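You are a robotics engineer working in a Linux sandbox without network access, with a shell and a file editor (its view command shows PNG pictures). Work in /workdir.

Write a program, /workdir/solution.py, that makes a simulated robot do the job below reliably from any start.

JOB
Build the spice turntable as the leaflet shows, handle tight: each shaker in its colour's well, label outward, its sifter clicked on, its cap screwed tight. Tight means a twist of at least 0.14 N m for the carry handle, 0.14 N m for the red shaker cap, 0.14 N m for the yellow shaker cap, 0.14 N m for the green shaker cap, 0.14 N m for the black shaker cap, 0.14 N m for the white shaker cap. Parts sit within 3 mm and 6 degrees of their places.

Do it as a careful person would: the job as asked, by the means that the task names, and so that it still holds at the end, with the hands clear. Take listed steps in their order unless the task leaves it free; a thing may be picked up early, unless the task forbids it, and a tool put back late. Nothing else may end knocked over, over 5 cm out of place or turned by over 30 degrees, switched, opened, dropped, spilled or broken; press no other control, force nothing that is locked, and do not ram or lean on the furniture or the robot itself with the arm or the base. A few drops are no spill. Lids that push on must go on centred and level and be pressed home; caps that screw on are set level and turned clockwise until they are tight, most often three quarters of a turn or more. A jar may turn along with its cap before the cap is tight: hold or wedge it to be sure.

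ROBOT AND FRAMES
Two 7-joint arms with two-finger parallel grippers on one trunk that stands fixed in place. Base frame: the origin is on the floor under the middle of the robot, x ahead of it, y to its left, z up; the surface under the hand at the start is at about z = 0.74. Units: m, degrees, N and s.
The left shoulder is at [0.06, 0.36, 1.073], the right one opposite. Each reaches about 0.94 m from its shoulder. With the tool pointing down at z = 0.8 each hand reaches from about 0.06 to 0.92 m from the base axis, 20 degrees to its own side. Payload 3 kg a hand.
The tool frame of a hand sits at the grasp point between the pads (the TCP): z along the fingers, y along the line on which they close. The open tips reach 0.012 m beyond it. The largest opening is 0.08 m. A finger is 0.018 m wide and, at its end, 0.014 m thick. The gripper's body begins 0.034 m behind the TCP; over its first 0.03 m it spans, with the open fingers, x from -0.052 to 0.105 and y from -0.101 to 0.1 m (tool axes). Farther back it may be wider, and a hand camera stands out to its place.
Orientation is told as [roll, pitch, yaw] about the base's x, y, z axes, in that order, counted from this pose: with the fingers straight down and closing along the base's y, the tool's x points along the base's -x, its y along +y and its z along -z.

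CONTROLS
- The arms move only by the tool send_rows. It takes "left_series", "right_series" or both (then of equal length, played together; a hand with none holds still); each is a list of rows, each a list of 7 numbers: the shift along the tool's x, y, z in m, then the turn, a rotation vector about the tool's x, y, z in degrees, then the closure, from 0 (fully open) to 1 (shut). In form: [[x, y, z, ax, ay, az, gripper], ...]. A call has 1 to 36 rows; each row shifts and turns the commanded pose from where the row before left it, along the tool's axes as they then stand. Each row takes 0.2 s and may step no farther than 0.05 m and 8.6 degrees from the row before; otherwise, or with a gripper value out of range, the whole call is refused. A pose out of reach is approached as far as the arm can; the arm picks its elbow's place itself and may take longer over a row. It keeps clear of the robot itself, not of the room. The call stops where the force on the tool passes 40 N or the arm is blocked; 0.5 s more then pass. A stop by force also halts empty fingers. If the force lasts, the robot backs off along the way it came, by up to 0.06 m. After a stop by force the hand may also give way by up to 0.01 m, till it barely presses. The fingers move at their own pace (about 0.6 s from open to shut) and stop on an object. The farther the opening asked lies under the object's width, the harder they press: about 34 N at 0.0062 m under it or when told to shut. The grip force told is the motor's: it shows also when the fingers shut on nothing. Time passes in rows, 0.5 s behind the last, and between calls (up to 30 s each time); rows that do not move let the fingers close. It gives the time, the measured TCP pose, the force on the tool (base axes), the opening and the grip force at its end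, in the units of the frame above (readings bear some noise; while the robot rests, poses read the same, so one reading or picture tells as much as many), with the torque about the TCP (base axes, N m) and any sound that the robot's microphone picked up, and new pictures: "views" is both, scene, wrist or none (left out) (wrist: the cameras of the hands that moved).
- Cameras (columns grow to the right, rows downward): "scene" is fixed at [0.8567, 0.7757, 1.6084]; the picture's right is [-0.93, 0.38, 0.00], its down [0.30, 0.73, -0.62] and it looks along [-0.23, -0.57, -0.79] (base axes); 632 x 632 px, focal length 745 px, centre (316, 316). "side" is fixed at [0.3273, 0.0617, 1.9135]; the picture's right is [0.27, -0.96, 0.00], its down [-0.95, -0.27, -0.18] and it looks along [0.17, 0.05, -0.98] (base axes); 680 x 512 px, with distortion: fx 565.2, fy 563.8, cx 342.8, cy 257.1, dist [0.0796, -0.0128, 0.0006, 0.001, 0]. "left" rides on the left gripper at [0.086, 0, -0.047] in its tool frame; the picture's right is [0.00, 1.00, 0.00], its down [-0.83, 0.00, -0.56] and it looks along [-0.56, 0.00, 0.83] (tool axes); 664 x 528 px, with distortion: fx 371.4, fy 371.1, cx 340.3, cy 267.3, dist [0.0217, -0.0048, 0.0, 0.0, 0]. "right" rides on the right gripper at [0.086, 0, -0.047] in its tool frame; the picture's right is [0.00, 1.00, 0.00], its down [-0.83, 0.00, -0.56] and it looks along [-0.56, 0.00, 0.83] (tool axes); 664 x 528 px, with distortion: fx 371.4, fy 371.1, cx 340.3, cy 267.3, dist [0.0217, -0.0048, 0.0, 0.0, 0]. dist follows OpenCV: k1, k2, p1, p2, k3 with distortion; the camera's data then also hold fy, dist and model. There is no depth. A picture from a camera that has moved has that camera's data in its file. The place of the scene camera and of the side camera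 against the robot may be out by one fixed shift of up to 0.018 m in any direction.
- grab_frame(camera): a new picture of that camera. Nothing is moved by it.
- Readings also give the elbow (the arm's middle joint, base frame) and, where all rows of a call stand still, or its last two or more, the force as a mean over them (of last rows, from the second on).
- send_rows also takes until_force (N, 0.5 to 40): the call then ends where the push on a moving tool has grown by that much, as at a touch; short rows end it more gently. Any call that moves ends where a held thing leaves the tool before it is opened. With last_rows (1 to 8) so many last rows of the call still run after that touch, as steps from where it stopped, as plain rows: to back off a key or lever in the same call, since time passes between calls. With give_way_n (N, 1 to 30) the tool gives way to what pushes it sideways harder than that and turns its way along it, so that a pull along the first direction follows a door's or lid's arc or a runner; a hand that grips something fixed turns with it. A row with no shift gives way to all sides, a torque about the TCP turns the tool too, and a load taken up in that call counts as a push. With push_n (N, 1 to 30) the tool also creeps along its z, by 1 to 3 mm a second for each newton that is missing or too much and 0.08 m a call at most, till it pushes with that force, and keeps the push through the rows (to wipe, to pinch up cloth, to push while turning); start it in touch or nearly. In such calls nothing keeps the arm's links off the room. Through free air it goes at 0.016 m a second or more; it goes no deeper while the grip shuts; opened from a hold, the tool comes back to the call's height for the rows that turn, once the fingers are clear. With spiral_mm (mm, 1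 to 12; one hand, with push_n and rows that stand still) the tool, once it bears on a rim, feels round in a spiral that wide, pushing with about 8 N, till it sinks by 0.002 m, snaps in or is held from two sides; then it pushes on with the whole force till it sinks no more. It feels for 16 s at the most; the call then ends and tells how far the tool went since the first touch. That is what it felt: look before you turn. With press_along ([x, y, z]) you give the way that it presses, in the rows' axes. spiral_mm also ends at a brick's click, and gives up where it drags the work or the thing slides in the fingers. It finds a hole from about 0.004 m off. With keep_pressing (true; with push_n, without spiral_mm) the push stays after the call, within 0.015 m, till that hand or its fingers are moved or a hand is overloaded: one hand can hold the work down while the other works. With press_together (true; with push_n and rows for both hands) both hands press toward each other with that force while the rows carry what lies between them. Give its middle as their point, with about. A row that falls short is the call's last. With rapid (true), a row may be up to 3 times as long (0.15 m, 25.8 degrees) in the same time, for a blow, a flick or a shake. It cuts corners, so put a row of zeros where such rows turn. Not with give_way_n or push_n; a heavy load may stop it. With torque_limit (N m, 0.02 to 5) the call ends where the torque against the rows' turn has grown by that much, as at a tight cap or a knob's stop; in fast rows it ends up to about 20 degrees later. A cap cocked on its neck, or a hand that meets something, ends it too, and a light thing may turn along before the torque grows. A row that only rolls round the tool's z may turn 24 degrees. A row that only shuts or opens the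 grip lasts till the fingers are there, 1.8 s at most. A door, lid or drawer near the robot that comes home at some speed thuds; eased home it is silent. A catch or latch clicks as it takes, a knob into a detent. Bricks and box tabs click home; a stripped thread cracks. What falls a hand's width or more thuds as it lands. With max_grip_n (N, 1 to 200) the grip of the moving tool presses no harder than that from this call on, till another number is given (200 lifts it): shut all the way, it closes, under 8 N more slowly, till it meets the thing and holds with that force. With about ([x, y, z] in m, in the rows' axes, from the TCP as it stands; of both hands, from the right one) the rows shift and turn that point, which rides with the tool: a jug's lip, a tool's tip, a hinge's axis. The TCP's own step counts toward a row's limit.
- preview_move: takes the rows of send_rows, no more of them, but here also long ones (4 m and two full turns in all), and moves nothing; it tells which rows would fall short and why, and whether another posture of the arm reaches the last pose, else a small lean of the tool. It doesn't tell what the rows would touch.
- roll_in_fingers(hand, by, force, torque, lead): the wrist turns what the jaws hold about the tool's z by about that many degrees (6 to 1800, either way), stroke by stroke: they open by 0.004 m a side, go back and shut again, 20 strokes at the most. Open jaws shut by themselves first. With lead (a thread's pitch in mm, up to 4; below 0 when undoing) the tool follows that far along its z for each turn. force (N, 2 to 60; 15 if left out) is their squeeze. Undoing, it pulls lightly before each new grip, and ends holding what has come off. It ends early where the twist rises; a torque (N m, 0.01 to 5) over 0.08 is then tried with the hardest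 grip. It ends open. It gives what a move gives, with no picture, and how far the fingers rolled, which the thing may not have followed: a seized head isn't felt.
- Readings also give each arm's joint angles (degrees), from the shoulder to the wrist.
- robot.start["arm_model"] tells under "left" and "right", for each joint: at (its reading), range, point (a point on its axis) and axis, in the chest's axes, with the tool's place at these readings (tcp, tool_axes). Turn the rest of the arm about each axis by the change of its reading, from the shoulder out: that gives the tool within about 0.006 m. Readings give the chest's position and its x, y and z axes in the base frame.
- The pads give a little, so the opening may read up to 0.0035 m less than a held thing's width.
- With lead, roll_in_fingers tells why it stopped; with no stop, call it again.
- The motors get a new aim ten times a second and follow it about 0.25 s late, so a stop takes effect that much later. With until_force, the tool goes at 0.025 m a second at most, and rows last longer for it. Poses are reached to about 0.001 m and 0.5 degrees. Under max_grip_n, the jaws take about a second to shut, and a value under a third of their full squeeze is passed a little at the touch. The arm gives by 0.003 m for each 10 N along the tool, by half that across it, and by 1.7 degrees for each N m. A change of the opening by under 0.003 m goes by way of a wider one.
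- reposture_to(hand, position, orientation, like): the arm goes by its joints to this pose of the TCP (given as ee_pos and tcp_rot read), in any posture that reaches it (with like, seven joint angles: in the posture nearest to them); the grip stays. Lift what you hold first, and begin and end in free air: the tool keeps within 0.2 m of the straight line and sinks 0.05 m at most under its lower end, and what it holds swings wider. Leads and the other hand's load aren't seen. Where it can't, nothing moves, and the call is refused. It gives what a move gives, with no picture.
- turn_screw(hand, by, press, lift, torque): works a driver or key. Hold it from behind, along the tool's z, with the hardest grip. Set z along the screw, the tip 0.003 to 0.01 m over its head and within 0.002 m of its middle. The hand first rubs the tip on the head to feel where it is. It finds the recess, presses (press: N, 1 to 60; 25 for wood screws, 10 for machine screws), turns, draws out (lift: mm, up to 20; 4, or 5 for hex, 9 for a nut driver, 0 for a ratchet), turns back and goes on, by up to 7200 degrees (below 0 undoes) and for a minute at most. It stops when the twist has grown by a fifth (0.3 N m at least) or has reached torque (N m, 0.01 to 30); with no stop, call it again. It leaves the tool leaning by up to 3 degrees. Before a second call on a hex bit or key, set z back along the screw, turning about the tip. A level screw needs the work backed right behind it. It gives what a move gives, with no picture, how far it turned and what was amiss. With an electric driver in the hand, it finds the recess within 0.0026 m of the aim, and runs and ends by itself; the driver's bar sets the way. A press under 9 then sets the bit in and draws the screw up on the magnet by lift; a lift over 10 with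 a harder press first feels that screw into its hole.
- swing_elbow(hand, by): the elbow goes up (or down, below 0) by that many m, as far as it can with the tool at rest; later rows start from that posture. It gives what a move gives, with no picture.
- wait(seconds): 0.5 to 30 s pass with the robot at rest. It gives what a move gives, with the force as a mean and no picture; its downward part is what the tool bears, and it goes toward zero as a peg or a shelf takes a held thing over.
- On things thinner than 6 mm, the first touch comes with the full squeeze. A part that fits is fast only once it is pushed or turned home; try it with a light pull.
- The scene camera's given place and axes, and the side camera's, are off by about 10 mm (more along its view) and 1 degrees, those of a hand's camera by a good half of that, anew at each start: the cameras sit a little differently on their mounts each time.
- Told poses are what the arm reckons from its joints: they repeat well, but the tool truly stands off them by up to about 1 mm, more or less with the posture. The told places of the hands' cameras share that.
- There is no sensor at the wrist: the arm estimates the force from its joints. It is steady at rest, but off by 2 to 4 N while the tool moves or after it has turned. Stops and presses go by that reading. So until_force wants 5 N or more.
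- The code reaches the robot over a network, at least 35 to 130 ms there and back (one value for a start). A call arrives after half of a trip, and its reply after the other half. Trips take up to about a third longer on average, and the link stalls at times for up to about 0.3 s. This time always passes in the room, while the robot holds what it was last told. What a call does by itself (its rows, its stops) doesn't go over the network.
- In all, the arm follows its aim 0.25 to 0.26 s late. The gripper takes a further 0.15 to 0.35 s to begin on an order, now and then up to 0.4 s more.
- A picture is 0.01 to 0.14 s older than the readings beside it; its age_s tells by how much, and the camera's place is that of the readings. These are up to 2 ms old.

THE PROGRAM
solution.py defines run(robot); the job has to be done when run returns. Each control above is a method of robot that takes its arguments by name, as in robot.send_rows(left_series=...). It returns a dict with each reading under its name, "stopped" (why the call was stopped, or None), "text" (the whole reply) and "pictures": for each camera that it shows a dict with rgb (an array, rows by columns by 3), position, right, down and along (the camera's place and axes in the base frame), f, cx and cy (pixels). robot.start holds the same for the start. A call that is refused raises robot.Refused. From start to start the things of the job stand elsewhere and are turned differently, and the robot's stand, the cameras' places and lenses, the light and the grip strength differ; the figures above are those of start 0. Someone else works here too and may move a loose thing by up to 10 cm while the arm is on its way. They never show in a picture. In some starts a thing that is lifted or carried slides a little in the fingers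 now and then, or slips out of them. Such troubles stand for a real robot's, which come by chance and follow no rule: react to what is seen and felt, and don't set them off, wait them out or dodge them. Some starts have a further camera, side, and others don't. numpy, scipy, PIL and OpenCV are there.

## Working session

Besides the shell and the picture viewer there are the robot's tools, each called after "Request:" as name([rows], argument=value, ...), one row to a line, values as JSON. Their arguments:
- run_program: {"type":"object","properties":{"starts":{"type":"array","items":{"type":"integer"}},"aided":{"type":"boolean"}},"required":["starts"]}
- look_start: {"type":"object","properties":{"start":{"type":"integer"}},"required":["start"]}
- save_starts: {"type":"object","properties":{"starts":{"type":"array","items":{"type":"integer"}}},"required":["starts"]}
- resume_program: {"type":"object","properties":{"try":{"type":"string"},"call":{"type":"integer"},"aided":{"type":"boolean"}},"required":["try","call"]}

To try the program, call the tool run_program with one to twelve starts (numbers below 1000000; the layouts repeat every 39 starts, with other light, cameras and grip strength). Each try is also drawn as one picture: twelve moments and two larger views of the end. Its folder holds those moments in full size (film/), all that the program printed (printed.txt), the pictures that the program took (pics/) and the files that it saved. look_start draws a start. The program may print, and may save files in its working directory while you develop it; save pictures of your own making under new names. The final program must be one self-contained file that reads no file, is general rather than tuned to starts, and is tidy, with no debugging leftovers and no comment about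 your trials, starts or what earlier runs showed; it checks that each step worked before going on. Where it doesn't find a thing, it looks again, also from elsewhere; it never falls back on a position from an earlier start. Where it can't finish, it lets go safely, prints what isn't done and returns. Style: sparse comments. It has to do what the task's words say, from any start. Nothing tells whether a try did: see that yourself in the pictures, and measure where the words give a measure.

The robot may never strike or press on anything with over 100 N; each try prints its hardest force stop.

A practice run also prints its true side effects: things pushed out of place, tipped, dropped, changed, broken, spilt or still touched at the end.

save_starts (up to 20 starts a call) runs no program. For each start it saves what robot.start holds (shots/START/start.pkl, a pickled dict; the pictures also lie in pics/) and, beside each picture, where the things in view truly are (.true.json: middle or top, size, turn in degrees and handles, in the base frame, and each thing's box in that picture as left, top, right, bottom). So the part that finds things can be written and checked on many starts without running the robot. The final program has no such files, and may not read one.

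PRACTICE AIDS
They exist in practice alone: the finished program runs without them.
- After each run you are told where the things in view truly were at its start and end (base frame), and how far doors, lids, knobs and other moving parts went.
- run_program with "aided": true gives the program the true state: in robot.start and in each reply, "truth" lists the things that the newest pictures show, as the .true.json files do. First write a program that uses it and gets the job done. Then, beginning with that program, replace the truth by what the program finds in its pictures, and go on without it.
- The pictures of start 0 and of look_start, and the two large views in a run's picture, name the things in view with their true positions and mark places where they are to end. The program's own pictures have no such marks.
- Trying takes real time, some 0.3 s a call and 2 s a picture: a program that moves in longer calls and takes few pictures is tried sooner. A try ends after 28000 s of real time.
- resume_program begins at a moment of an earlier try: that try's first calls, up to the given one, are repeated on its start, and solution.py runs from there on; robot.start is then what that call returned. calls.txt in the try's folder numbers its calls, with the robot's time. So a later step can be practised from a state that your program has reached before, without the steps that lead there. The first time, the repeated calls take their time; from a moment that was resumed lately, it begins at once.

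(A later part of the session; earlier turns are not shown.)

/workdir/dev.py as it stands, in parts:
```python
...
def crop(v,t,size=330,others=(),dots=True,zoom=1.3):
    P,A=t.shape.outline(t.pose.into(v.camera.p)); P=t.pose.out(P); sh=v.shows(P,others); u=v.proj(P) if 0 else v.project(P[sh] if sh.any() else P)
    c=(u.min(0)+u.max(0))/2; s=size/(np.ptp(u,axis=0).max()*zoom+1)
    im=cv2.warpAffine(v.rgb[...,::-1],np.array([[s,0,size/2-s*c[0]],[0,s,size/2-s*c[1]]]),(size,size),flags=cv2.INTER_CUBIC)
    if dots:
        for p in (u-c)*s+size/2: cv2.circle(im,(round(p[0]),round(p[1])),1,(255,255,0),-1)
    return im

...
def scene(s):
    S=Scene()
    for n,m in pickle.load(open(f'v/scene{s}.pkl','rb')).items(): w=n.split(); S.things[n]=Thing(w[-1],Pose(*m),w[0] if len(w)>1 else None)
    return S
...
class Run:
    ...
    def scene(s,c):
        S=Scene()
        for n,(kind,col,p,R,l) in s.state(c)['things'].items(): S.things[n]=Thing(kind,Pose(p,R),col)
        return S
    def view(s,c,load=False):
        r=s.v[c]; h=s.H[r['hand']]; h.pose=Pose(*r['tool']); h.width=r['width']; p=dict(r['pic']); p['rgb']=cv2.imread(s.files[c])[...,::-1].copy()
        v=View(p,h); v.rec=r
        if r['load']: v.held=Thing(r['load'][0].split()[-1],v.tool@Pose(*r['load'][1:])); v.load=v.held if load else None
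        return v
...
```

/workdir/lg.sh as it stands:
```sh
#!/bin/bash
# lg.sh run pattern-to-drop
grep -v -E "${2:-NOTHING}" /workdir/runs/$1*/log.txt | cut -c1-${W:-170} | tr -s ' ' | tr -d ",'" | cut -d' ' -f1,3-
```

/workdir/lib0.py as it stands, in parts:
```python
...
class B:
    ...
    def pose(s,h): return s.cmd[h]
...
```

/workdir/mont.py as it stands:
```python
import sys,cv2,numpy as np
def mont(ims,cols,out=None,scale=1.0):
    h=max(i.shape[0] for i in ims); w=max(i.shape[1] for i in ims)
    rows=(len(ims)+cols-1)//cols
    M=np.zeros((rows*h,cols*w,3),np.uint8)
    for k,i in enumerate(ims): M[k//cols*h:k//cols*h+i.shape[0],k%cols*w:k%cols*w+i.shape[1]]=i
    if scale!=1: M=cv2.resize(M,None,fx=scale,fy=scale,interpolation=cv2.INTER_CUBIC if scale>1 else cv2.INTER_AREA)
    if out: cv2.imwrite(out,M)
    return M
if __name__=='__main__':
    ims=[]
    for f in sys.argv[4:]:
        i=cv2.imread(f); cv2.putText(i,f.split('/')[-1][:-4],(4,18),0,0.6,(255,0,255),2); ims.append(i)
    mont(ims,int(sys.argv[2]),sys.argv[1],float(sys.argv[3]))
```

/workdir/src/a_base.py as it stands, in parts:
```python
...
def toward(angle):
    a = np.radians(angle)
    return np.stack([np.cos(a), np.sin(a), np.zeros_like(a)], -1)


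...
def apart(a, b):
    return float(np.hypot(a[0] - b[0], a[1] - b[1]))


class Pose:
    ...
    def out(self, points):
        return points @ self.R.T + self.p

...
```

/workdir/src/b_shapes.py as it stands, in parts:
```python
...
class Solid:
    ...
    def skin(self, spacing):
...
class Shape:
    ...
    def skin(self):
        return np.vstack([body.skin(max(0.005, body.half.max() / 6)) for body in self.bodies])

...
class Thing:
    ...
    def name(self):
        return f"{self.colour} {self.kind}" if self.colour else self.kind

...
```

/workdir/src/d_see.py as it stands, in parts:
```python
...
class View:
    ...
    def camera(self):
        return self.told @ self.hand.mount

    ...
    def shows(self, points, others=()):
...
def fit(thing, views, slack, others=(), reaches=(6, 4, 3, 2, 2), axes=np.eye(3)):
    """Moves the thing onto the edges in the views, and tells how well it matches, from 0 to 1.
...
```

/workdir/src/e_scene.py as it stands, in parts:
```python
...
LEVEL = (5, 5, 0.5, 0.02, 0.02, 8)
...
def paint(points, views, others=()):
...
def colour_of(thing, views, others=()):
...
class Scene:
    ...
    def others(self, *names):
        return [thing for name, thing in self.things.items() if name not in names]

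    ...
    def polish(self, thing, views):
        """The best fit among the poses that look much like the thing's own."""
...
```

```bash
cd /workdir && ./lg.sh 029_start8 "checkpoint|above|press|seen|shut|found|label|confirm" | cut -c1-170 | awk '$1>300' | head -12; ./lg.sh 029_start8 | grep -E "found (foot|ring|deck|red cap|white shaker)"; echo; ./lg.sh 029_start2 "checkpoint|above|label|confirm|  true" | cut -c1-150 | grep -A60 -m1 "pick .* sifter" | grep -v -E "^[0-9]+ (shut|hold)" | head -10;  ./lg.sh 029_start2 | grep -E "TROUBLE|SLID|HEARD|spin|spun|review|refound|pick|follow" | cut -c1-130 | awk '$1>280' | head -50
```

```text
302 follow [-4.2 -0.4 0.9] green shaker [0.591 0.148 0.827] tilt 0 match 0.51 err [-2.6 -0.9 1.2] tilt 2 dyaw 1
304 pick red shaker left tool [0.406 0.368 0.766] swivel -139 lean [ -1. -40. 0.] open 0.058
305 preview left hand would fall short: row 8 (row 8: the arm would meet the robots body; short by 0.049 m and 0.0 degrees; another posture of the arm reaches th
305 TROUBLE the left hand cannot get there
307 pick red shaker left tool [0.406 0.368 0.766] swivel -139 lean [ -1. -40. 0.] open 0.058
308 preview left hand would fall short: row 8 (row 8: the arm would meet the robots body; short by 0.049 m and 0.0 degrees; another posture of the arm reaches th
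308 TROUBLE the left hand cannot get there
310 pick red shaker left tool [0.406 0.368 0.766] swivel -139 lean [ -1. -40. 0.] open 0.058
311 preview left hand would fall short: row 8 (row 8: the arm would meet the robots body; short by 0.049 m and 0.0 degrees; another posture of the arm reaches th
311 TROUBLE the left hand cannot get there
313 pick red shaker left tool [0.406 0.368 0.766] swivel -139 lean [ -1. -40. 0.] open 0.058
314 preview left hand would fall short: row 8 (row 8: the arm would meet the robots body; short by 0.049 m and 0.0 degrees; another posture of the arm reaches th
78 found foot [0.69 0.22 0.782] tilt 0 match 0.49 err [39.0 44.6 -2.3] tilt 0 dyaw -0
78 found deck [0.65 0.527 0.765] tilt 0 match 0.72 err [-0.4 -0.0 -0.8] tilt 0 dyaw 0
78 found ring [0.74 0.355 0.756] tilt 0 match 0.88 err [-0.3 -0.3 0.3] tilt 0 dyaw -0
78 found red cap [0.605 0.062 0.761] tilt 0 match 0.73 err [-0.1 -0.5 -0.5] tilt 0 dyaw -0
78 found white shaker [ 0.566 -0.198 0.781] tilt 0 match 0.44 err [-0.3 -0.4 0.3] tilt 0 dyaw 90
96 refound foot [0.651 0.174 0.782] tilt 0 match 0.66 err [0.2 -0.8 -2.1] tilt 0 dyaw 0
117 refound red cap [0.605 0.063 0.761] tilt 0 match 0.83 err [-0.4 -0.5 -0.8] tilt 0 dyaw -0

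483 pick black sifter left tool [0.613 0.01 0.765] swivel 122 lean [-0. -0. 0.] open 0.05
489 seen black sifter [0.614 0.01 0.756] tilt 0 match 0.89 err [0.6 0.4 0.4] tilt 0 dyaw 0
500 base deck [0.4 -0.2 -0.0] 0.0 0.6 2
500 base black shaker [0.5 0.1 -0.0] 0.9 0.6 2
503 press 2.4 [0.3 1.9 7.5] True
504 down -0.3 [-0.4 -0.4 -0.2]
507 follow [-0.5 0.1 0.4] black sifter [0.612 0.196 0.867] tilt 0 match 0.89 err [0.5 0.3 0.1] tilt 0 dyaw 0
511 pick white sifter right tool [ 0.581 -0.222 0.762] swivel -150 lean [34. -0. 0.] open 0.05
517 seen white sifter [ 0.582 -0.218 0.754] tilt 34 match 0.89
524 set down white sifter [ 0.391 -0.21 0.753] swivel 5 lean [ 0. -0. 0.]
285 follow [0.5 0.1 1.4] deck [0.659 0.157 0.793] tilt 0 match 0.80 err [0.3 0.2 0.3] tilt 0 dyaw 0
292 pick black shaker left tool [ 0.35 -0.07 0.796] swivel 11 lean [0. 0. 0.] open 0.058
316 follow [0.4 0.3 0.3] black shaker [0.612 0.196 0.827] tilt 0 match 0.48 err [0.7 -0.3 0.2] tilt 0 dyaw -0
323 pick white shaker left tool [ 0.501 -0.238 0.797] swivel 20 lean [-0. 0. 0.] open 0.058
347 follow [-0.3 -0.3 -0.4] white shaker [0.607 0.123 0.827] tilt 0 match 0.54 err [0.8 0.1 -0.2] tilt 1 dyaw -2
349 pick green shaker left tool [0.405 0.05 0.763] swivel -71 lean [ 14. -37. 0.] open 0.058
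378 pick green shaker left tool [0.631 0.47 0.808] swivel 34 lean [0. 0. 0.] open 0.058
402 follow [-0.0 0.5 -0.3] green shaker [0.681 0.215 0.827] tilt 0 match 0.57 err [-0.0 0.4 -0.1] tilt 0 dyaw 0
404 pick red shaker left tool [0.408 0.128 0.763] swivel -65 lean [ 25. -31. 0.] open 0.058
433 pick red shaker left tool [0.631 0.47 0.808] swivel 34 lean [0. 0. 0.] open 0.058
457 follow [0.0 0.5 -0.4] red shaker [0.675 0.098 0.827] tilt 0 match 0.55 err [1.1 0.8 -0.2] tilt 0 dyaw 1
458 pick yellow shaker left tool [0.518 0.37 0.808] swivel -22 lean [ 0. -0. 0.] open 0.058
482 follow [0.6 0.2 -0.1] yellow shaker [0.722 0.154 0.827] tilt 0 match 0.56 err [0.8 -0.1 0.1] tilt 0 dyaw -0
483 pick black sifter left tool [0.613 0.01 0.765] swivel 122 lean [-0. -0. 0.] open 0.05
507 follow [-0.5 0.1 0.4] black sifter [0.612 0.196 0.867] tilt 0 match 0.89 err [0.5 0.3 0.1] tilt 0 dyaw 0
511 pick white sifter right tool [ 0.581 -0.222 0.762] swivel -150 lean [34. -0. 0.] open 0.05
534 pick white sifter left tool [ 0.39 -0.21 0.753] swivel 0 lean [0. 0. 0.] open 0.05
558 follow [0.2 -0.4 0.1] white sifter [0.608 0.123 0.867] tilt 0 match 0.91
618 review [green sifter]
676 review [green sifter]
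676 TROUBLE the green sifter is not to be seen
734 review [green sifter]
792 review [green sifter]
792 TROUBLE the green sifter is not to be seen
850 review [green sifter]
912 review [green sifter]
912 TROUBLE the green sifter is not to be seen
972 review [green sifter]
1032 review [green sifter]
1032 TROUBLE the green sifter is not to be seen
1092 review [green sifter]
1152 review [green sifter]
1152 TROUBLE the green sifter is not to be seen
1212 review [green sifter]
1272 review [green sifter]
1272 TROUBLE the green sifter is not to be seen
```

```bash
cd /workdir && ./lg.sh 029_start2 | grep -E "TROUBLE|SLID|HEARD|mount|review|refound|pick|found .* sifter" | cut -c1-130 | awk '$1<280' | head -30; cat > t2.py <<'EOF'
from dev import *
r=Run('029_start2'); S=r.scene(560); V=[r.view(c) for c in sorted(r.v) if 560<c<=618]
t=Thing('sifter',Pose((.548,-.095,.752)),'green'); fit(t,V,LEVEL); print(t.match,t.pose.p,len(V))
vs=[v for v in V if v.shows(t.skin[::9]+Z*.001,S.others(t.name)).mean()>.7]
ring = toward(np.arange(0, 360, 20.0)) * 0.0135 + Z * t.shape.height * 0.7
print(colour_of(t,V,S.others()),paint(t.pose.out(ring),V,S.others()),[h.cast for h in r.H.values()])
for k in S.others():
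    if k.kind in('cap','sifter'): print(k.name,paint(k.pose.out(ring+Z*(k.shape.height-.009)*.7),V,S.others(k.name)).round(2))
mont([crop(v,t,200,zoom=3) for v in vs[:6]],6,'v/o.png'); print(len(vs))
EOF
python3 t2.py
```

```text
78 mount [-3.1 -2.0 8.8] [-0.37 -0.26 0.41] 24
78 mount [2.9 5.9 8.4] [ 0.28 -0.15 0.3 ] 24
140 review [green sifter]
200 review [green sifter]
200 found yellow sifter [0.349 0.151 0.744] tilt 0 match 0.74 err [0.6 0.7 0.3] tilt 0 dyaw 0
200 found red sifter [ 0.834 -0.132 0.745] tilt 0 match 0.88 err [0.2 -1.1 0.9] tilt 0 dyaw -0
200 found black sifter [0.613 0.01 0.756] tilt 0 match 0.80 err [0.4 -0.3 0.5] tilt 0 dyaw 0
200 found white sifter [ 0.581 -0.217 0.754] tilt 34 match 0.82
204 pick black shaker right tool [0.68 0.029 0.808] swivel -4 lean [-0. -0. 0.] open 0.058
233 pick ring left tool [0.741 0.305 0.766] swivel 4 lean [-0. 0. 0.] open 0.072
264 pick deck left tool [0.706 0.534 0.775] swivel 0 lean [-0. -0. 0.] open 0.038
0.7987883078752147 [ 0.5483 -0.0954  0.7525] 18
green [-0.6529 -0.5447 -0.0459] [array([-0.0562,  0.0091,  0.    ]), array([0., 0., 0.])]
yellow cap [ 0.12 -1.49  0.46]
red cap [ 0.94 -0.07  0.05]
green cap [-0.63 -0.55  0.02]
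black cap [-0.02 -0.   -0.56]
white cap [0. 0. 0.]
yellow sifter [ 0.06 -0.62  0.49]
red sifter [ 1.13 -0.14 -0.28]
black sifter [ 0.02  0.02 -0.5 ]
white sifter [ 0.01 -0.01  0.62]Traceback (most recent call last):
  File "/workdir/t2.py", line 9, in <module>
    mont([crop(v,t,200,zoom=3) for v in vs[:6]],6,'v/o.png'); print(len(vs))
    ~~~~^^^^^^^^^^^^^^^^^^^^^^^^^^^^^^^^^^^^^^^^^^^^^^^^^^^^
  File "/workdir/mont.py", line 3, in mont
    h=max(i.shape[0] for i in ims); w=max(i.shape[1] for i in ims)
ValueError: max() iterable argument is empty
```

```bash
cd /workdir && ./lg.sh 029_start2 | grep -E "found" | cut -c1-100 | grep -E "cap|handle|shaker"; cat > t2.py <<'EOF'
from dev import *
r=Run('029_start2'); S=r.scene(200); V=[r.view(c) for c in sorted(r.v) if c<=78]
t=Thing('cap',Pose((.779,-.22,.75))); t=S.polish(t,V); print(t.match,t.middle,t.pose.tilt)
print([(v.hand.name[0],v.camera.p.round(2).tolist()) for v in V if v.hand.name=='right'])
for k in S.others('board'):
    if apart(k.middle,(.548,-.095))<.06: print(k.name,k.middle,k.match,k.pose.tilt)
EOF
python3 t2.py
```

```text
200 found yellow cap [ 0.717 -0.247 0.751] tilt 0 match 0.86 err [0.1 -0.7 0.6] tilt 0 dyaw -0
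200 found red cap [ 0.459 -0.104 0.751] tilt 0 match 0.90 err [0.3 0.0 0.7] tilt 0 dyaw 0
200 found green cap [ 0.662 -0.173 0.763] tilt 0 match 0.83 err [0.2 -0.6 0.7] tilt 0 dyaw 0
200 found black cap [ 0.642 -0.094 0.762] tilt 0 match 0.79 err [0.4 -0.5 0.5] tilt 0 dyaw -0
200 found white cap [ 0.548 -0.096 0.747] tilt 9 match 0.46
200 found handle [0.45 0.259 0.796] tilt 0 match 0.76
200 found white shaker [ 0.501 -0.238 0.782] tilt 0 match 0.56 err [0.3 -0.4 0.7] tilt 0 dyaw -179
200 found yellow shaker [0.518 0.37 0.793] tilt 0 match 0.48 err [0.6 0.4 -0.0] tilt 0 dyaw 90
200 found black shaker [0.68 0.029 0.793] tilt 0 match 0.60 err [0.6 -0.5 0.4] tilt 0 dyaw -90
200 found red shaker [0.42 0.137 0.761] tilt 90 match 0.56 err [-0.2 0.0 0.1] tilt 90 dyaw -2
200 found green shaker [0.418 0.055 0.761] tilt 90 match 0.52 err [1.4 0.0 -0.1] tilt 90 dyaw 1
0.8023812433338294 [ 0.7785 -0.2197  0.7582] 22.662263871385647
[('r', [0.48, -0.54, 1.09]), ('r', [0.48, -0.32, 1.09]), ('r', [0.48, -0.1, 1.09]), ('r', [0.62, -0.1, 1.1]), ('r', [0.63, -0.32, 1.1]), ('r', [0.63, -0.54, 1.1]), ('r', [0.78, -0.27, 1.09]), ('r', [0.76, -0.05, 1.09])]
white cap [ 0.5476 -0.0958  0.7469] 0.0 9.371895568701168
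```

```bash
cd /workdir && ./lg.sh 029_start5 "checkpoint|above|label|confirm|  true|seen|shut" | cut -c1-190 | grep -A32 -m1 "pick black cap"; ./lg.sh 029_start5 | grep -E "TROUBLE|SLID|HEARD|spin|spun|review" | cut -c1-130 | head
```

```text
890 pick black cap left tool [ 0.703 -0.073 0.767] swivel 34 lean [-0. -0. 0.] open 0.058
907 hold black cap [-0.0 0.2 -0.0] [-0.3 -0.1 0.0] [ 0. 0.3 -0. ] 0.86 0.82 true-exp ([-0.4 -0.2 0.1] 0)
907 base deck [1.1 -0.1 -0.0] -0.6 0.62 2
907 base black sifter [-0.3 -0.9 -0.0] 0.0 0.77 2
910 press 2.4 [-1.3 1.1 3.6] False
911 down -0.4 [0.2 -0.2 -0.3]
922 tw 0:-4 6:-9 48:5 54:3 60:4 66:-1 108:-10 150:8 156:-1 198:0 240:5 259:-2
925 stroke to -134 twist 0.02 False ([0.749 0.097 0.867] -64.0 0 66.0 -148.0)
926 follow [-0.6 0.2 -2.7] black cap [0.748 0.097 0.867] tilt 0 match 0.82 err [-0.5 -0.2 -0.3] tilt 0 dyaw -0
936 tw 0:13 6:15 48:-8 90:5 132:-1 174:-3 216:0 258:5 267:4
939 stroke to -133 twist 0.17 False ([0.748 0.096 0.865] 28.0 0 64.0 -149.0)
940 follow [-0.7 -0.3 -2.1] black cap [0.748 0.096 0.865] tilt 0 match 0.85 err [-0.2 0.4 -0.4] tilt 0 dyaw 0
955 stop left stopped in row 1 (left hand): the held thing left the tool; the commanded pose is now the measured one [-1.9 -1.2 -3.6] [-0.2 -0.3 -0.1] [ 0.1 -0.9 
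955 TROUBLE the black cap could not be turned
960 TROUBLE the fingers met something beside the black cap
964 TROUBLE the fingers met something beside the black cap
968 TROUBLE the fingers met something beside the black cap
972 TROUBLE the fingers met something beside the black cap
976 TROUBLE the fingers met something beside the black cap
979 stop left [3.7 -0.2 0.3] [-0. -0.2 -0.3] [-0.1 -0.5 -0.9]
981 END
955 TROUBLE the black cap could not be turned
960 TROUBLE the fingers met something beside the black cap
964 TROUBLE the fingers met something beside the black cap
968 TROUBLE the fingers met something beside the black cap
972 TROUBLE the fingers met something beside the black cap
976 TROUBLE the fingers met something beside the black cap
```

```bash
cd /workdir && for s in 0 3; do ./lg.sh 029_start$s | grep -E " tw |stroke to|pull" | cut -c1-150 | sed -E 's/^[0-9]+ //; s/\(\[[0-9. -]+ (0\.[0-9]+)\]/\1/' | paste -sd' ' | sed 's/ tw /\n/g; s/stroke to/|/g; s/twist //g'; done
```

```text
tw 0:8 6:2 48:9 90:1 132:2 174:3 216:3 256:-1 | -133 -0.00 False 0.867 40.0 0 -138.0 -136.0)
0:-11 6:-14 48:7 54:1 60:0 66:-1 72:-2 78:2 120:10 126:26 132:20 138:15 144:12 150:14 192:-1 234:8 268:5 | -133 0.09 False 0.865 132.0 0 -140.0 -139.0)
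0:-29 6:-14 12:-4 18:0 | 117 0.21 True 0.864 115.0 0 -143.0 -141.0)
0:-22 6:-1 12:0 18:3 24:10 | 112 0.33 True 0.864 100.0 0 -151.0 -149.0)
0:2 6:2 48:3 90:2 132:3 174:8 216:-3 258:4 261:1 | -133 0.05 False 0.867 86.0 0 -79.0 -149.0)
0:-3 6:-7 48:3 90:-6 132:1 174:10 180:6 186:6 192:9 198:15 204:10 246:8 288:-2 296:10 | -133 0.13 False 0.864 179.0 0 -80.0 -150.0)
0:-4 6:11 12:11 18:17 24:25 | 112 0.34 True 0.864 160.0 0 -84.0 -154.0)
0:0 6:4 48:0 90:1 132:-1 174:10 180:10 186:3 228:4 264:10 | -133 0.03 False 0.867 -57.0 0 -12.0 -153.0)
0:-7 6:-8 48:1 90:2 132:-2 174:0 216:16 222:8 264:13 267:23 273:20 | -139 0.22 False 0.864 30.0 0 -11.0 -153.0)
0:0 6:17 12:64 | 125 0.62 True 0.864 21.0 0 -16.0 -158.0)
0:10 6:8 48:5 90:4 132:4 174:4 216:9 258:7 269:0 | -133 0.01 False 
0:-25 6:-28 48:10 | 93 -0.00 True 
0:2 6:-1 48:8 54:9 60:14 66:17 72:18 78:12 120:3 162:5 204:0 246:13 252:26 258:28 264:30 | -93 0.16 True 
0:-9 6:19 | 129 0.24 True 
0:7 6:0 48:-3 90:15 96:15 102:13 108:16 114:16 120:17 126:20 168:-4 210:4 252:0 260:-2 | -133 0.01 False 0.867 -133.0 0 48.0 -165.0)
0:-16 6:-8 48:0 54:1 60:3 66:2 72:10 78:4 120:8 162:4 204:7 246:2 268:-2 274:11 280:22 286:23 | -149 0.26 False 0.864 -56.0 0 45.0 -168.0)
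0:-13 6:2 12:33 | 124 0.47 True 0.864 -66.0 0 38.0 -176.0)
0:3 6:-2 96:15 102:13 108:10 114:23 120:10 210:30 216:27 222:34 228:19 234:15 324:-11 332:11 pull [ 5.5 -3.2 -8.6] 0.2
0:12 6:17 | -140 0.02 False 
0:-20 6:-12 96:8 102:1 108:14 | 27 0.05 True 
0:-8 6:1 96:10 102:4 108:11 114:2 120:0 210:22 216:24 222:15 228:17 234:15 240:17 326:-6 | -133 -0.01 False 
0:-19 6:-19 96:10 | 39 0.02 True 
0:-11 6:-14 96:21 | 74 0.03 True 
0:-1 6:-5 96:32 | 99 0.01 True 
0:22 6:15 96:2 186:15 268:12 | -133 0.03 False 
0:-28 6:-32 96:21 | 105 0.04 True 
0:3 6:2 96:20 102:21 108:15 114:13 120:21 126:28 132:21 222:6 302:-3 | -133 0.04 False 
0:-30 6:-32 96:6 | 107 -0.10 True 
0:4 6:30 12:48 | 123 0.38 True 
tw 0:7 6:9 48:15 54:20 60:14 66:11 72:21 78:15 120:15 126:25 132:24 138:26 144:24 186:12 192:11 198:8 204:11 210:13 252:10 258:6 264:7 270:17 276: | -133 0.01 False 0.867 -168.0 0 -108.0 -105.0)
0:-61 6:-62 48:9 | 108 0.02 True 0.866 165.0 0 -105.0 -105.0)
0:2 6:4 48:6 90:20 96:24 102:18 108:28 114:26 120:31 126:33 132:37 138:36 144:37 186:1 192:6 198:12 204:16 210:11 252:10 294:1 300:24 306:45 | -126 0.45 True 0.864 -95.0 0 -116.0 -114.0)
0:1 6:9 48:4 90:4 96:0 102:-2 108:6 114:8 156:11 162:10 168:15 174:18 180:17 186:17 228:2 234:11 240:6 246:8 252:10 294:-2 315:9 | -133 0.11 False 0.867 63.0 0 -44.0 -114.0)
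0:-38 6:-35 48:6 | 87 -0.00 True 0.866 15.0 0 -44.0 -114.0)
0:-9 6:-5 48:9 54:13 60:18 66:19 72:22 | 89 0.02 True 0.866 -31.0 0 -44.0 -114.0)
0:4 6:11 48:2 90:11 132:9 138:10 144:11 150:15 156:16 198:5 204:24 210:28 216:62 | -51 0.53 True 0.864 145.0 0 -50.0 -120.0)
0:-1 6:1 48:-3 90:9 96:13 102:9 108:11 114:15 120:9 162:14 168:16 174:11 180:19 186:22 228:4 270:3 294:1 300:7 306:-2 312:-1 318:0 | -148 0.01 False 
0:-41 6:-43 48:2 | 86 0.03 True 
0:6 6:5 48:7 90:11 96:13 102:15 108:12 114:11 156:7 162:7 168:8 174:8 180:-2 222:16 228:10 234:12 240:9 246:11 288:7 294:18 300:22 306:30 312:3 | -93 0.63 True 
0:9 6:8 48:-4 90:4 132:7 138:1 144:7 150:1 156:5 198:6 204:5 210:4 216:12 222:9 264:7 306:0 317:0 | -133 0.01 False 0.867 -43.0 0 13.0 -128.0)
0:-11 6:-9 48:5 54:0 96:7 102:2 108:1 114:1 120:5 162:5 168:10 174:11 180:9 186:7 228:-1 270:2 294:0 300:14 306:25 312:48 | -146 0.47 True 0.864 40.0 0 7.0 -136.0)
0:1 6:2 48:0 90:4 96:6 102:8 108:15 114:7 156:6 162:6 168:10 174:5 180:4 222:-3 228:1 234:2 240:0 246:4 288:0 312:2 | -133 0.01 False 0.867 -110.0 0 76.0 -137.0)
0:1 6:0 48:3 54:1 60:1 66:7 72:-1 114:2 120:4 126:3 132:4 138:5 180:5 222:-2 264:4 298:5 304:16 310:21 316:27 | -150 0.27 False 0.864 -32.0 0 73.0 -142.0)
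0:-5 6:13 12:27 | 124 0.28 True 0.864 -41.0 0 66.0 -148.0)
0:-2 6:-7 96:27 pull [ 1.5 1.1 -7.2] 0.0
0:28 6:26 96:23 102:16 108:14 114:9 120:5 210:14 216:13 222:12 228:12 234:7 324:23 330:32 336:30 342:31 348:21 354:26 360:22 417:4 | -134 -0.05 False 
0:-71 6:-62 96:26 | 95 -0.01 True 
0:-15 6:-10 96:18 | 101 0.01 True 
0:14 6:7 96:22 102:27 108:21 114:27 120:27 126:36 132:28 222:14 228:16 234:11 240:23 246:30 336:15 342:16 348:13 354:13 360:4 385:-2 | -133 -0.01 False 
0:-74 6:-71 96:25 | 97 0.02 True 
0:13 6:13 96:24 102:26 108:24 114:34 120:30 126:33 132:32 222:14 228:19 234:21 240:26 246:24 330:4 336:10 342:11 348:10 354:12 366:-14 | -133 -0.04 False 
0:-77 6:-80 96:23 | 80 0.01 True 
0:2 6:4 96:20 102:16 108:17 114:11 120:23 126:28 132:35 138:31 144:28 150:28 156:24 246:11 252:19 258:24 264:28 270:28 360:13 384:2 | -133 0.05 False 
0:-75 6:-74 96:14 | 99 -0.02 True 
0:-1 6:6 96:18 102:16 108:8 114:7 120:19 126:24 132:25 222:26 228:26 234:28 240:24 246:39 252:47 258:51 264:61 | -31 0.18 True 
0:-28 6:40 | 129 0.52 True 
```

```bash
cd /workdir && ./lg.sh 029_start0 "checkpoint|above|label|  true" | cut -c1-150 | awk '$1>440 && $1<466'; ./lg.sh 029_start14 "checkpoint|above|label|  true|confirm" | cut -c1-150 | awk '$1>255 && $1<400' | grep -v -E "untwist|now|base|press|down"; ./lg.sh 029_start3 | grep -B1 SLID | cut -c1-160; ./lg.sh 029_start0 | grep -B1 SLID | cut -c1-160;  grep -h -A12 "pick .* cap left" runs/029*/log.txt | grep -c down; grep -h -B1 " tw " runs/029*/log.txt | grep " down" | awk '{printf "%s ", $4}'
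```

```text
441 down 0.1 [0.1 -0.5 0.2]
444 follow [0.7 -0.4 -0.4] yellow sifter [0.637 0.091 0.866] tilt 0 match 0.90 err [1.0 0.4 -0.9] tilt 0 dyaw 0
445 pick white sifter left tool [ 0.451 -0.035 0.753] swivel -30 lean [-0. 0. 0.] open 0.05
448 confirm white sifter [0.6 0.3 -0.0] 0.96 1
451 confirm white sifter [0.2 0.2 -0.0] 0.97 1
451 confirm white sifter [-0.1 -0.2 -0.1] 0.95 2
451 seen white sifter [ 0.452 -0.035 0.745] tilt 0 match 0.95
453 TROUBLE the fingers met something beside the white sifter
455 pick white sifter left tool [ 0.452 -0.035 0.753] swivel 45 lean [-0. 0. 0.] open 0.05
458 confirm white sifter [-0.5 -0.1 -0.0] 0.96 1
461 confirm white sifter [0.1 0.2 -0.0] 0.97 1
461 confirm white sifter [-0.1 -0.1 -0.0] 0.95 2
461 seen white sifter [ 0.451 -0.035 0.745] tilt 0 match 0.95
464 shut 0.0331 [0.5 0.0 -0.7] [-1.6 0.1 -0.1]
262 pick yellow shaker left tool [0.504 0.04 0.762] swivel -106 lean [ -5. -45. 0.] open 0.058
270 seen yellow shaker [0.518 0.038 0.761] tilt 91 match 0.55 err [-1.4 0.0 -0.2] tilt 90 dyaw 0
273 shut 0.0419 [-0.3 -0.2 0.5] [-0.4 0.1 -2.1]
276 hold yellow shaker [-0.3 0.1 0.3] [-0.0 0.5 0.4] [ 0. -0.1 0.1] 0.74 0.74 true-exp ([0.5 0.5 1.1] 90)
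288 landed 1.1
293 pick yellow shaker left tool [0.65 0.362 0.808] swivel 15 lean [0. 0. 0.] open 0.058
299 seen yellow shaker [0.651 0.361 0.793] tilt 0 match 0.51 err [0.1 -0.5 -0.2] tilt 0 dyaw -1
302 shut 0.0419 [-0.2 -0.2 0.1] [-0.9 -1.7 -0.7]
310 hold yellow shaker [-0.8 -0.5 -0.2] [-0.4 0.0 -0.2] [-0. -0.3 0.1] 0.49 0.55 true-exp ([0.3 0.7 -0.4] 0)
317 follow [0.5 -0.3 0.3] yellow shaker [0.734 0.143 0.827] tilt 0 match 0.63 err [0.4 -1.1 -0.2] tilt 0 dyaw -0
318 pick red shaker left tool [ 0.562 -0.038 0.796] swivel 18 lean [-0. 0. 0.] open 0.058
324 seen red shaker [ 0.563 -0.037 0.781] tilt 0 match 0.52 err [-0.5 -0.2 -0.3] tilt 0 dyaw 1
327 shut 0.0419 [0.4 0.8 0.2] [-0.5 0.5 1.3]
335 hold red shaker [-0.6 -0.2 -0.3] [-0.0 0.3 -0.3] [ 0. -0.3 0.1] 0.54 0.55 true-exp ([0.6 -0.4 -0.1] 1)
342 follow [0.1 -0.1 -0.1] red shaker [0.795 0.181 0.826] tilt 0 match 0.54 err [-0.6 -0.2 -0.7] tilt 0 dyaw -0
344 stop left [3.7 -1.9 0.7] [ 0.1 -0.1 -0.2] [-7.6 0. 1.6]
346 pick yellow sifter right tool [ 0.747 -0.063 0.765] swivel 7 lean [-0. -0. 0.] open 0.05
348 stop right [-0.6 2.4 2.3] [-0. 0.2 -0. ] [-0.6 -0.3 -1. ]
352 seen yellow sifter [ 0.746 -0.062 0.756] tilt 0 match 0.87 err [-1.1 1.0 -0.2] tilt 0 dyaw 0
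355 shut 0.0332 [0.4 -0.3 -0.3] [-0.7 -0.4 1. ]
358 hold yellow sifter [0.0 0.8 0.1] [-0.3 0.4 -0.3] [ 0. 0.1 -0. ] 0.75 0.94 true-exp ([-0.1 0.1 -1.0] 0)
364 landed -0.9
369 pick yellow sifter left tool [ 0.55 -0.018 0.753] swivel -7 lean [0. 0. 0.] open 0.05
375 seen yellow sifter [ 0.551 -0.019 0.744] tilt 0 match 0.94 err [-0.2 -0.2 0.4] tilt 0 dyaw 0
377 TROUBLE the fingers met something beside the yellow sifter
379 pick yellow sifter left tool [ 0.551 -0.019 0.753] swivel 23 lean [0. 0. 0.] open 0.05
385 seen yellow sifter [ 0.551 -0.02 0.744] tilt 0 match 0.92 err [0.1 -0.6 0.4] tilt 0 dyaw 0
387 TROUBLE the fingers met something beside the yellow sifter
389 pick yellow sifter left tool [ 0.551 -0.02 0.753] swivel -52 lean [-0. 0. 0.] open 0.05
395 seen yellow sifter [ 0.551 -0.019 0.744] tilt 0 match 0.82 err [-0.4 -0.1 0.2] tilt 0 dyaw 0
398 shut 0.0332 [0.1 0.2 0.0] [ 0.8 1. -1. ]
356 hold green shaker [-0.0 0.3 -0.3] [-0.6 -0.2 -0.0] [ 0. -0.5 -0.2] 0.72 0.4 true-exp ([-0.9 -0.4 0.0] 0)
356 SLID [0.8 -0.6 -0.8] [ 0.3 3. -2.5] 0.65
--
484 hold white sifter [0.1 0.1 0.4] [-0.2 0.2 -0.1] [-0. 0. 0.] 0.92 0.68 true-exp None
484 SLID [-1.3 0.4 0.4] [-0. -0.6 -0. ] 0.72
--
867 hold green cap [-0.0 -0.3 0.0] [-0.3 0.2 -0.4] [-0. 0.3 -0. ] 0.89 0.49 true-exp ([-0.7 0.9 -0.2] 0)
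867 SLID [-0.8 0.9 -0.4] [0. 1.2 0.1] 0.82
497 hold green sifter [-0.0 0.2 0.1] [0.1 0.0 0.1] [0. 0. 0.] 0.87 0.28 true-exp ([-0.6 -0.1 4.4] 0)
497 SLID [-1.6 0.1 4.3] [-0. 0.2 0. ] 0.88
2
-0.8 0.0 -0.9 -1.0 -0.9 2.8 -0.5 -1.1 -0.9 -1.0 -1.0 1.5 -0.4 -0.7 -1.4 -1.4 -1.5 1.3 -0.9 -0.7 -0.2 -1.0 -0.4 
```

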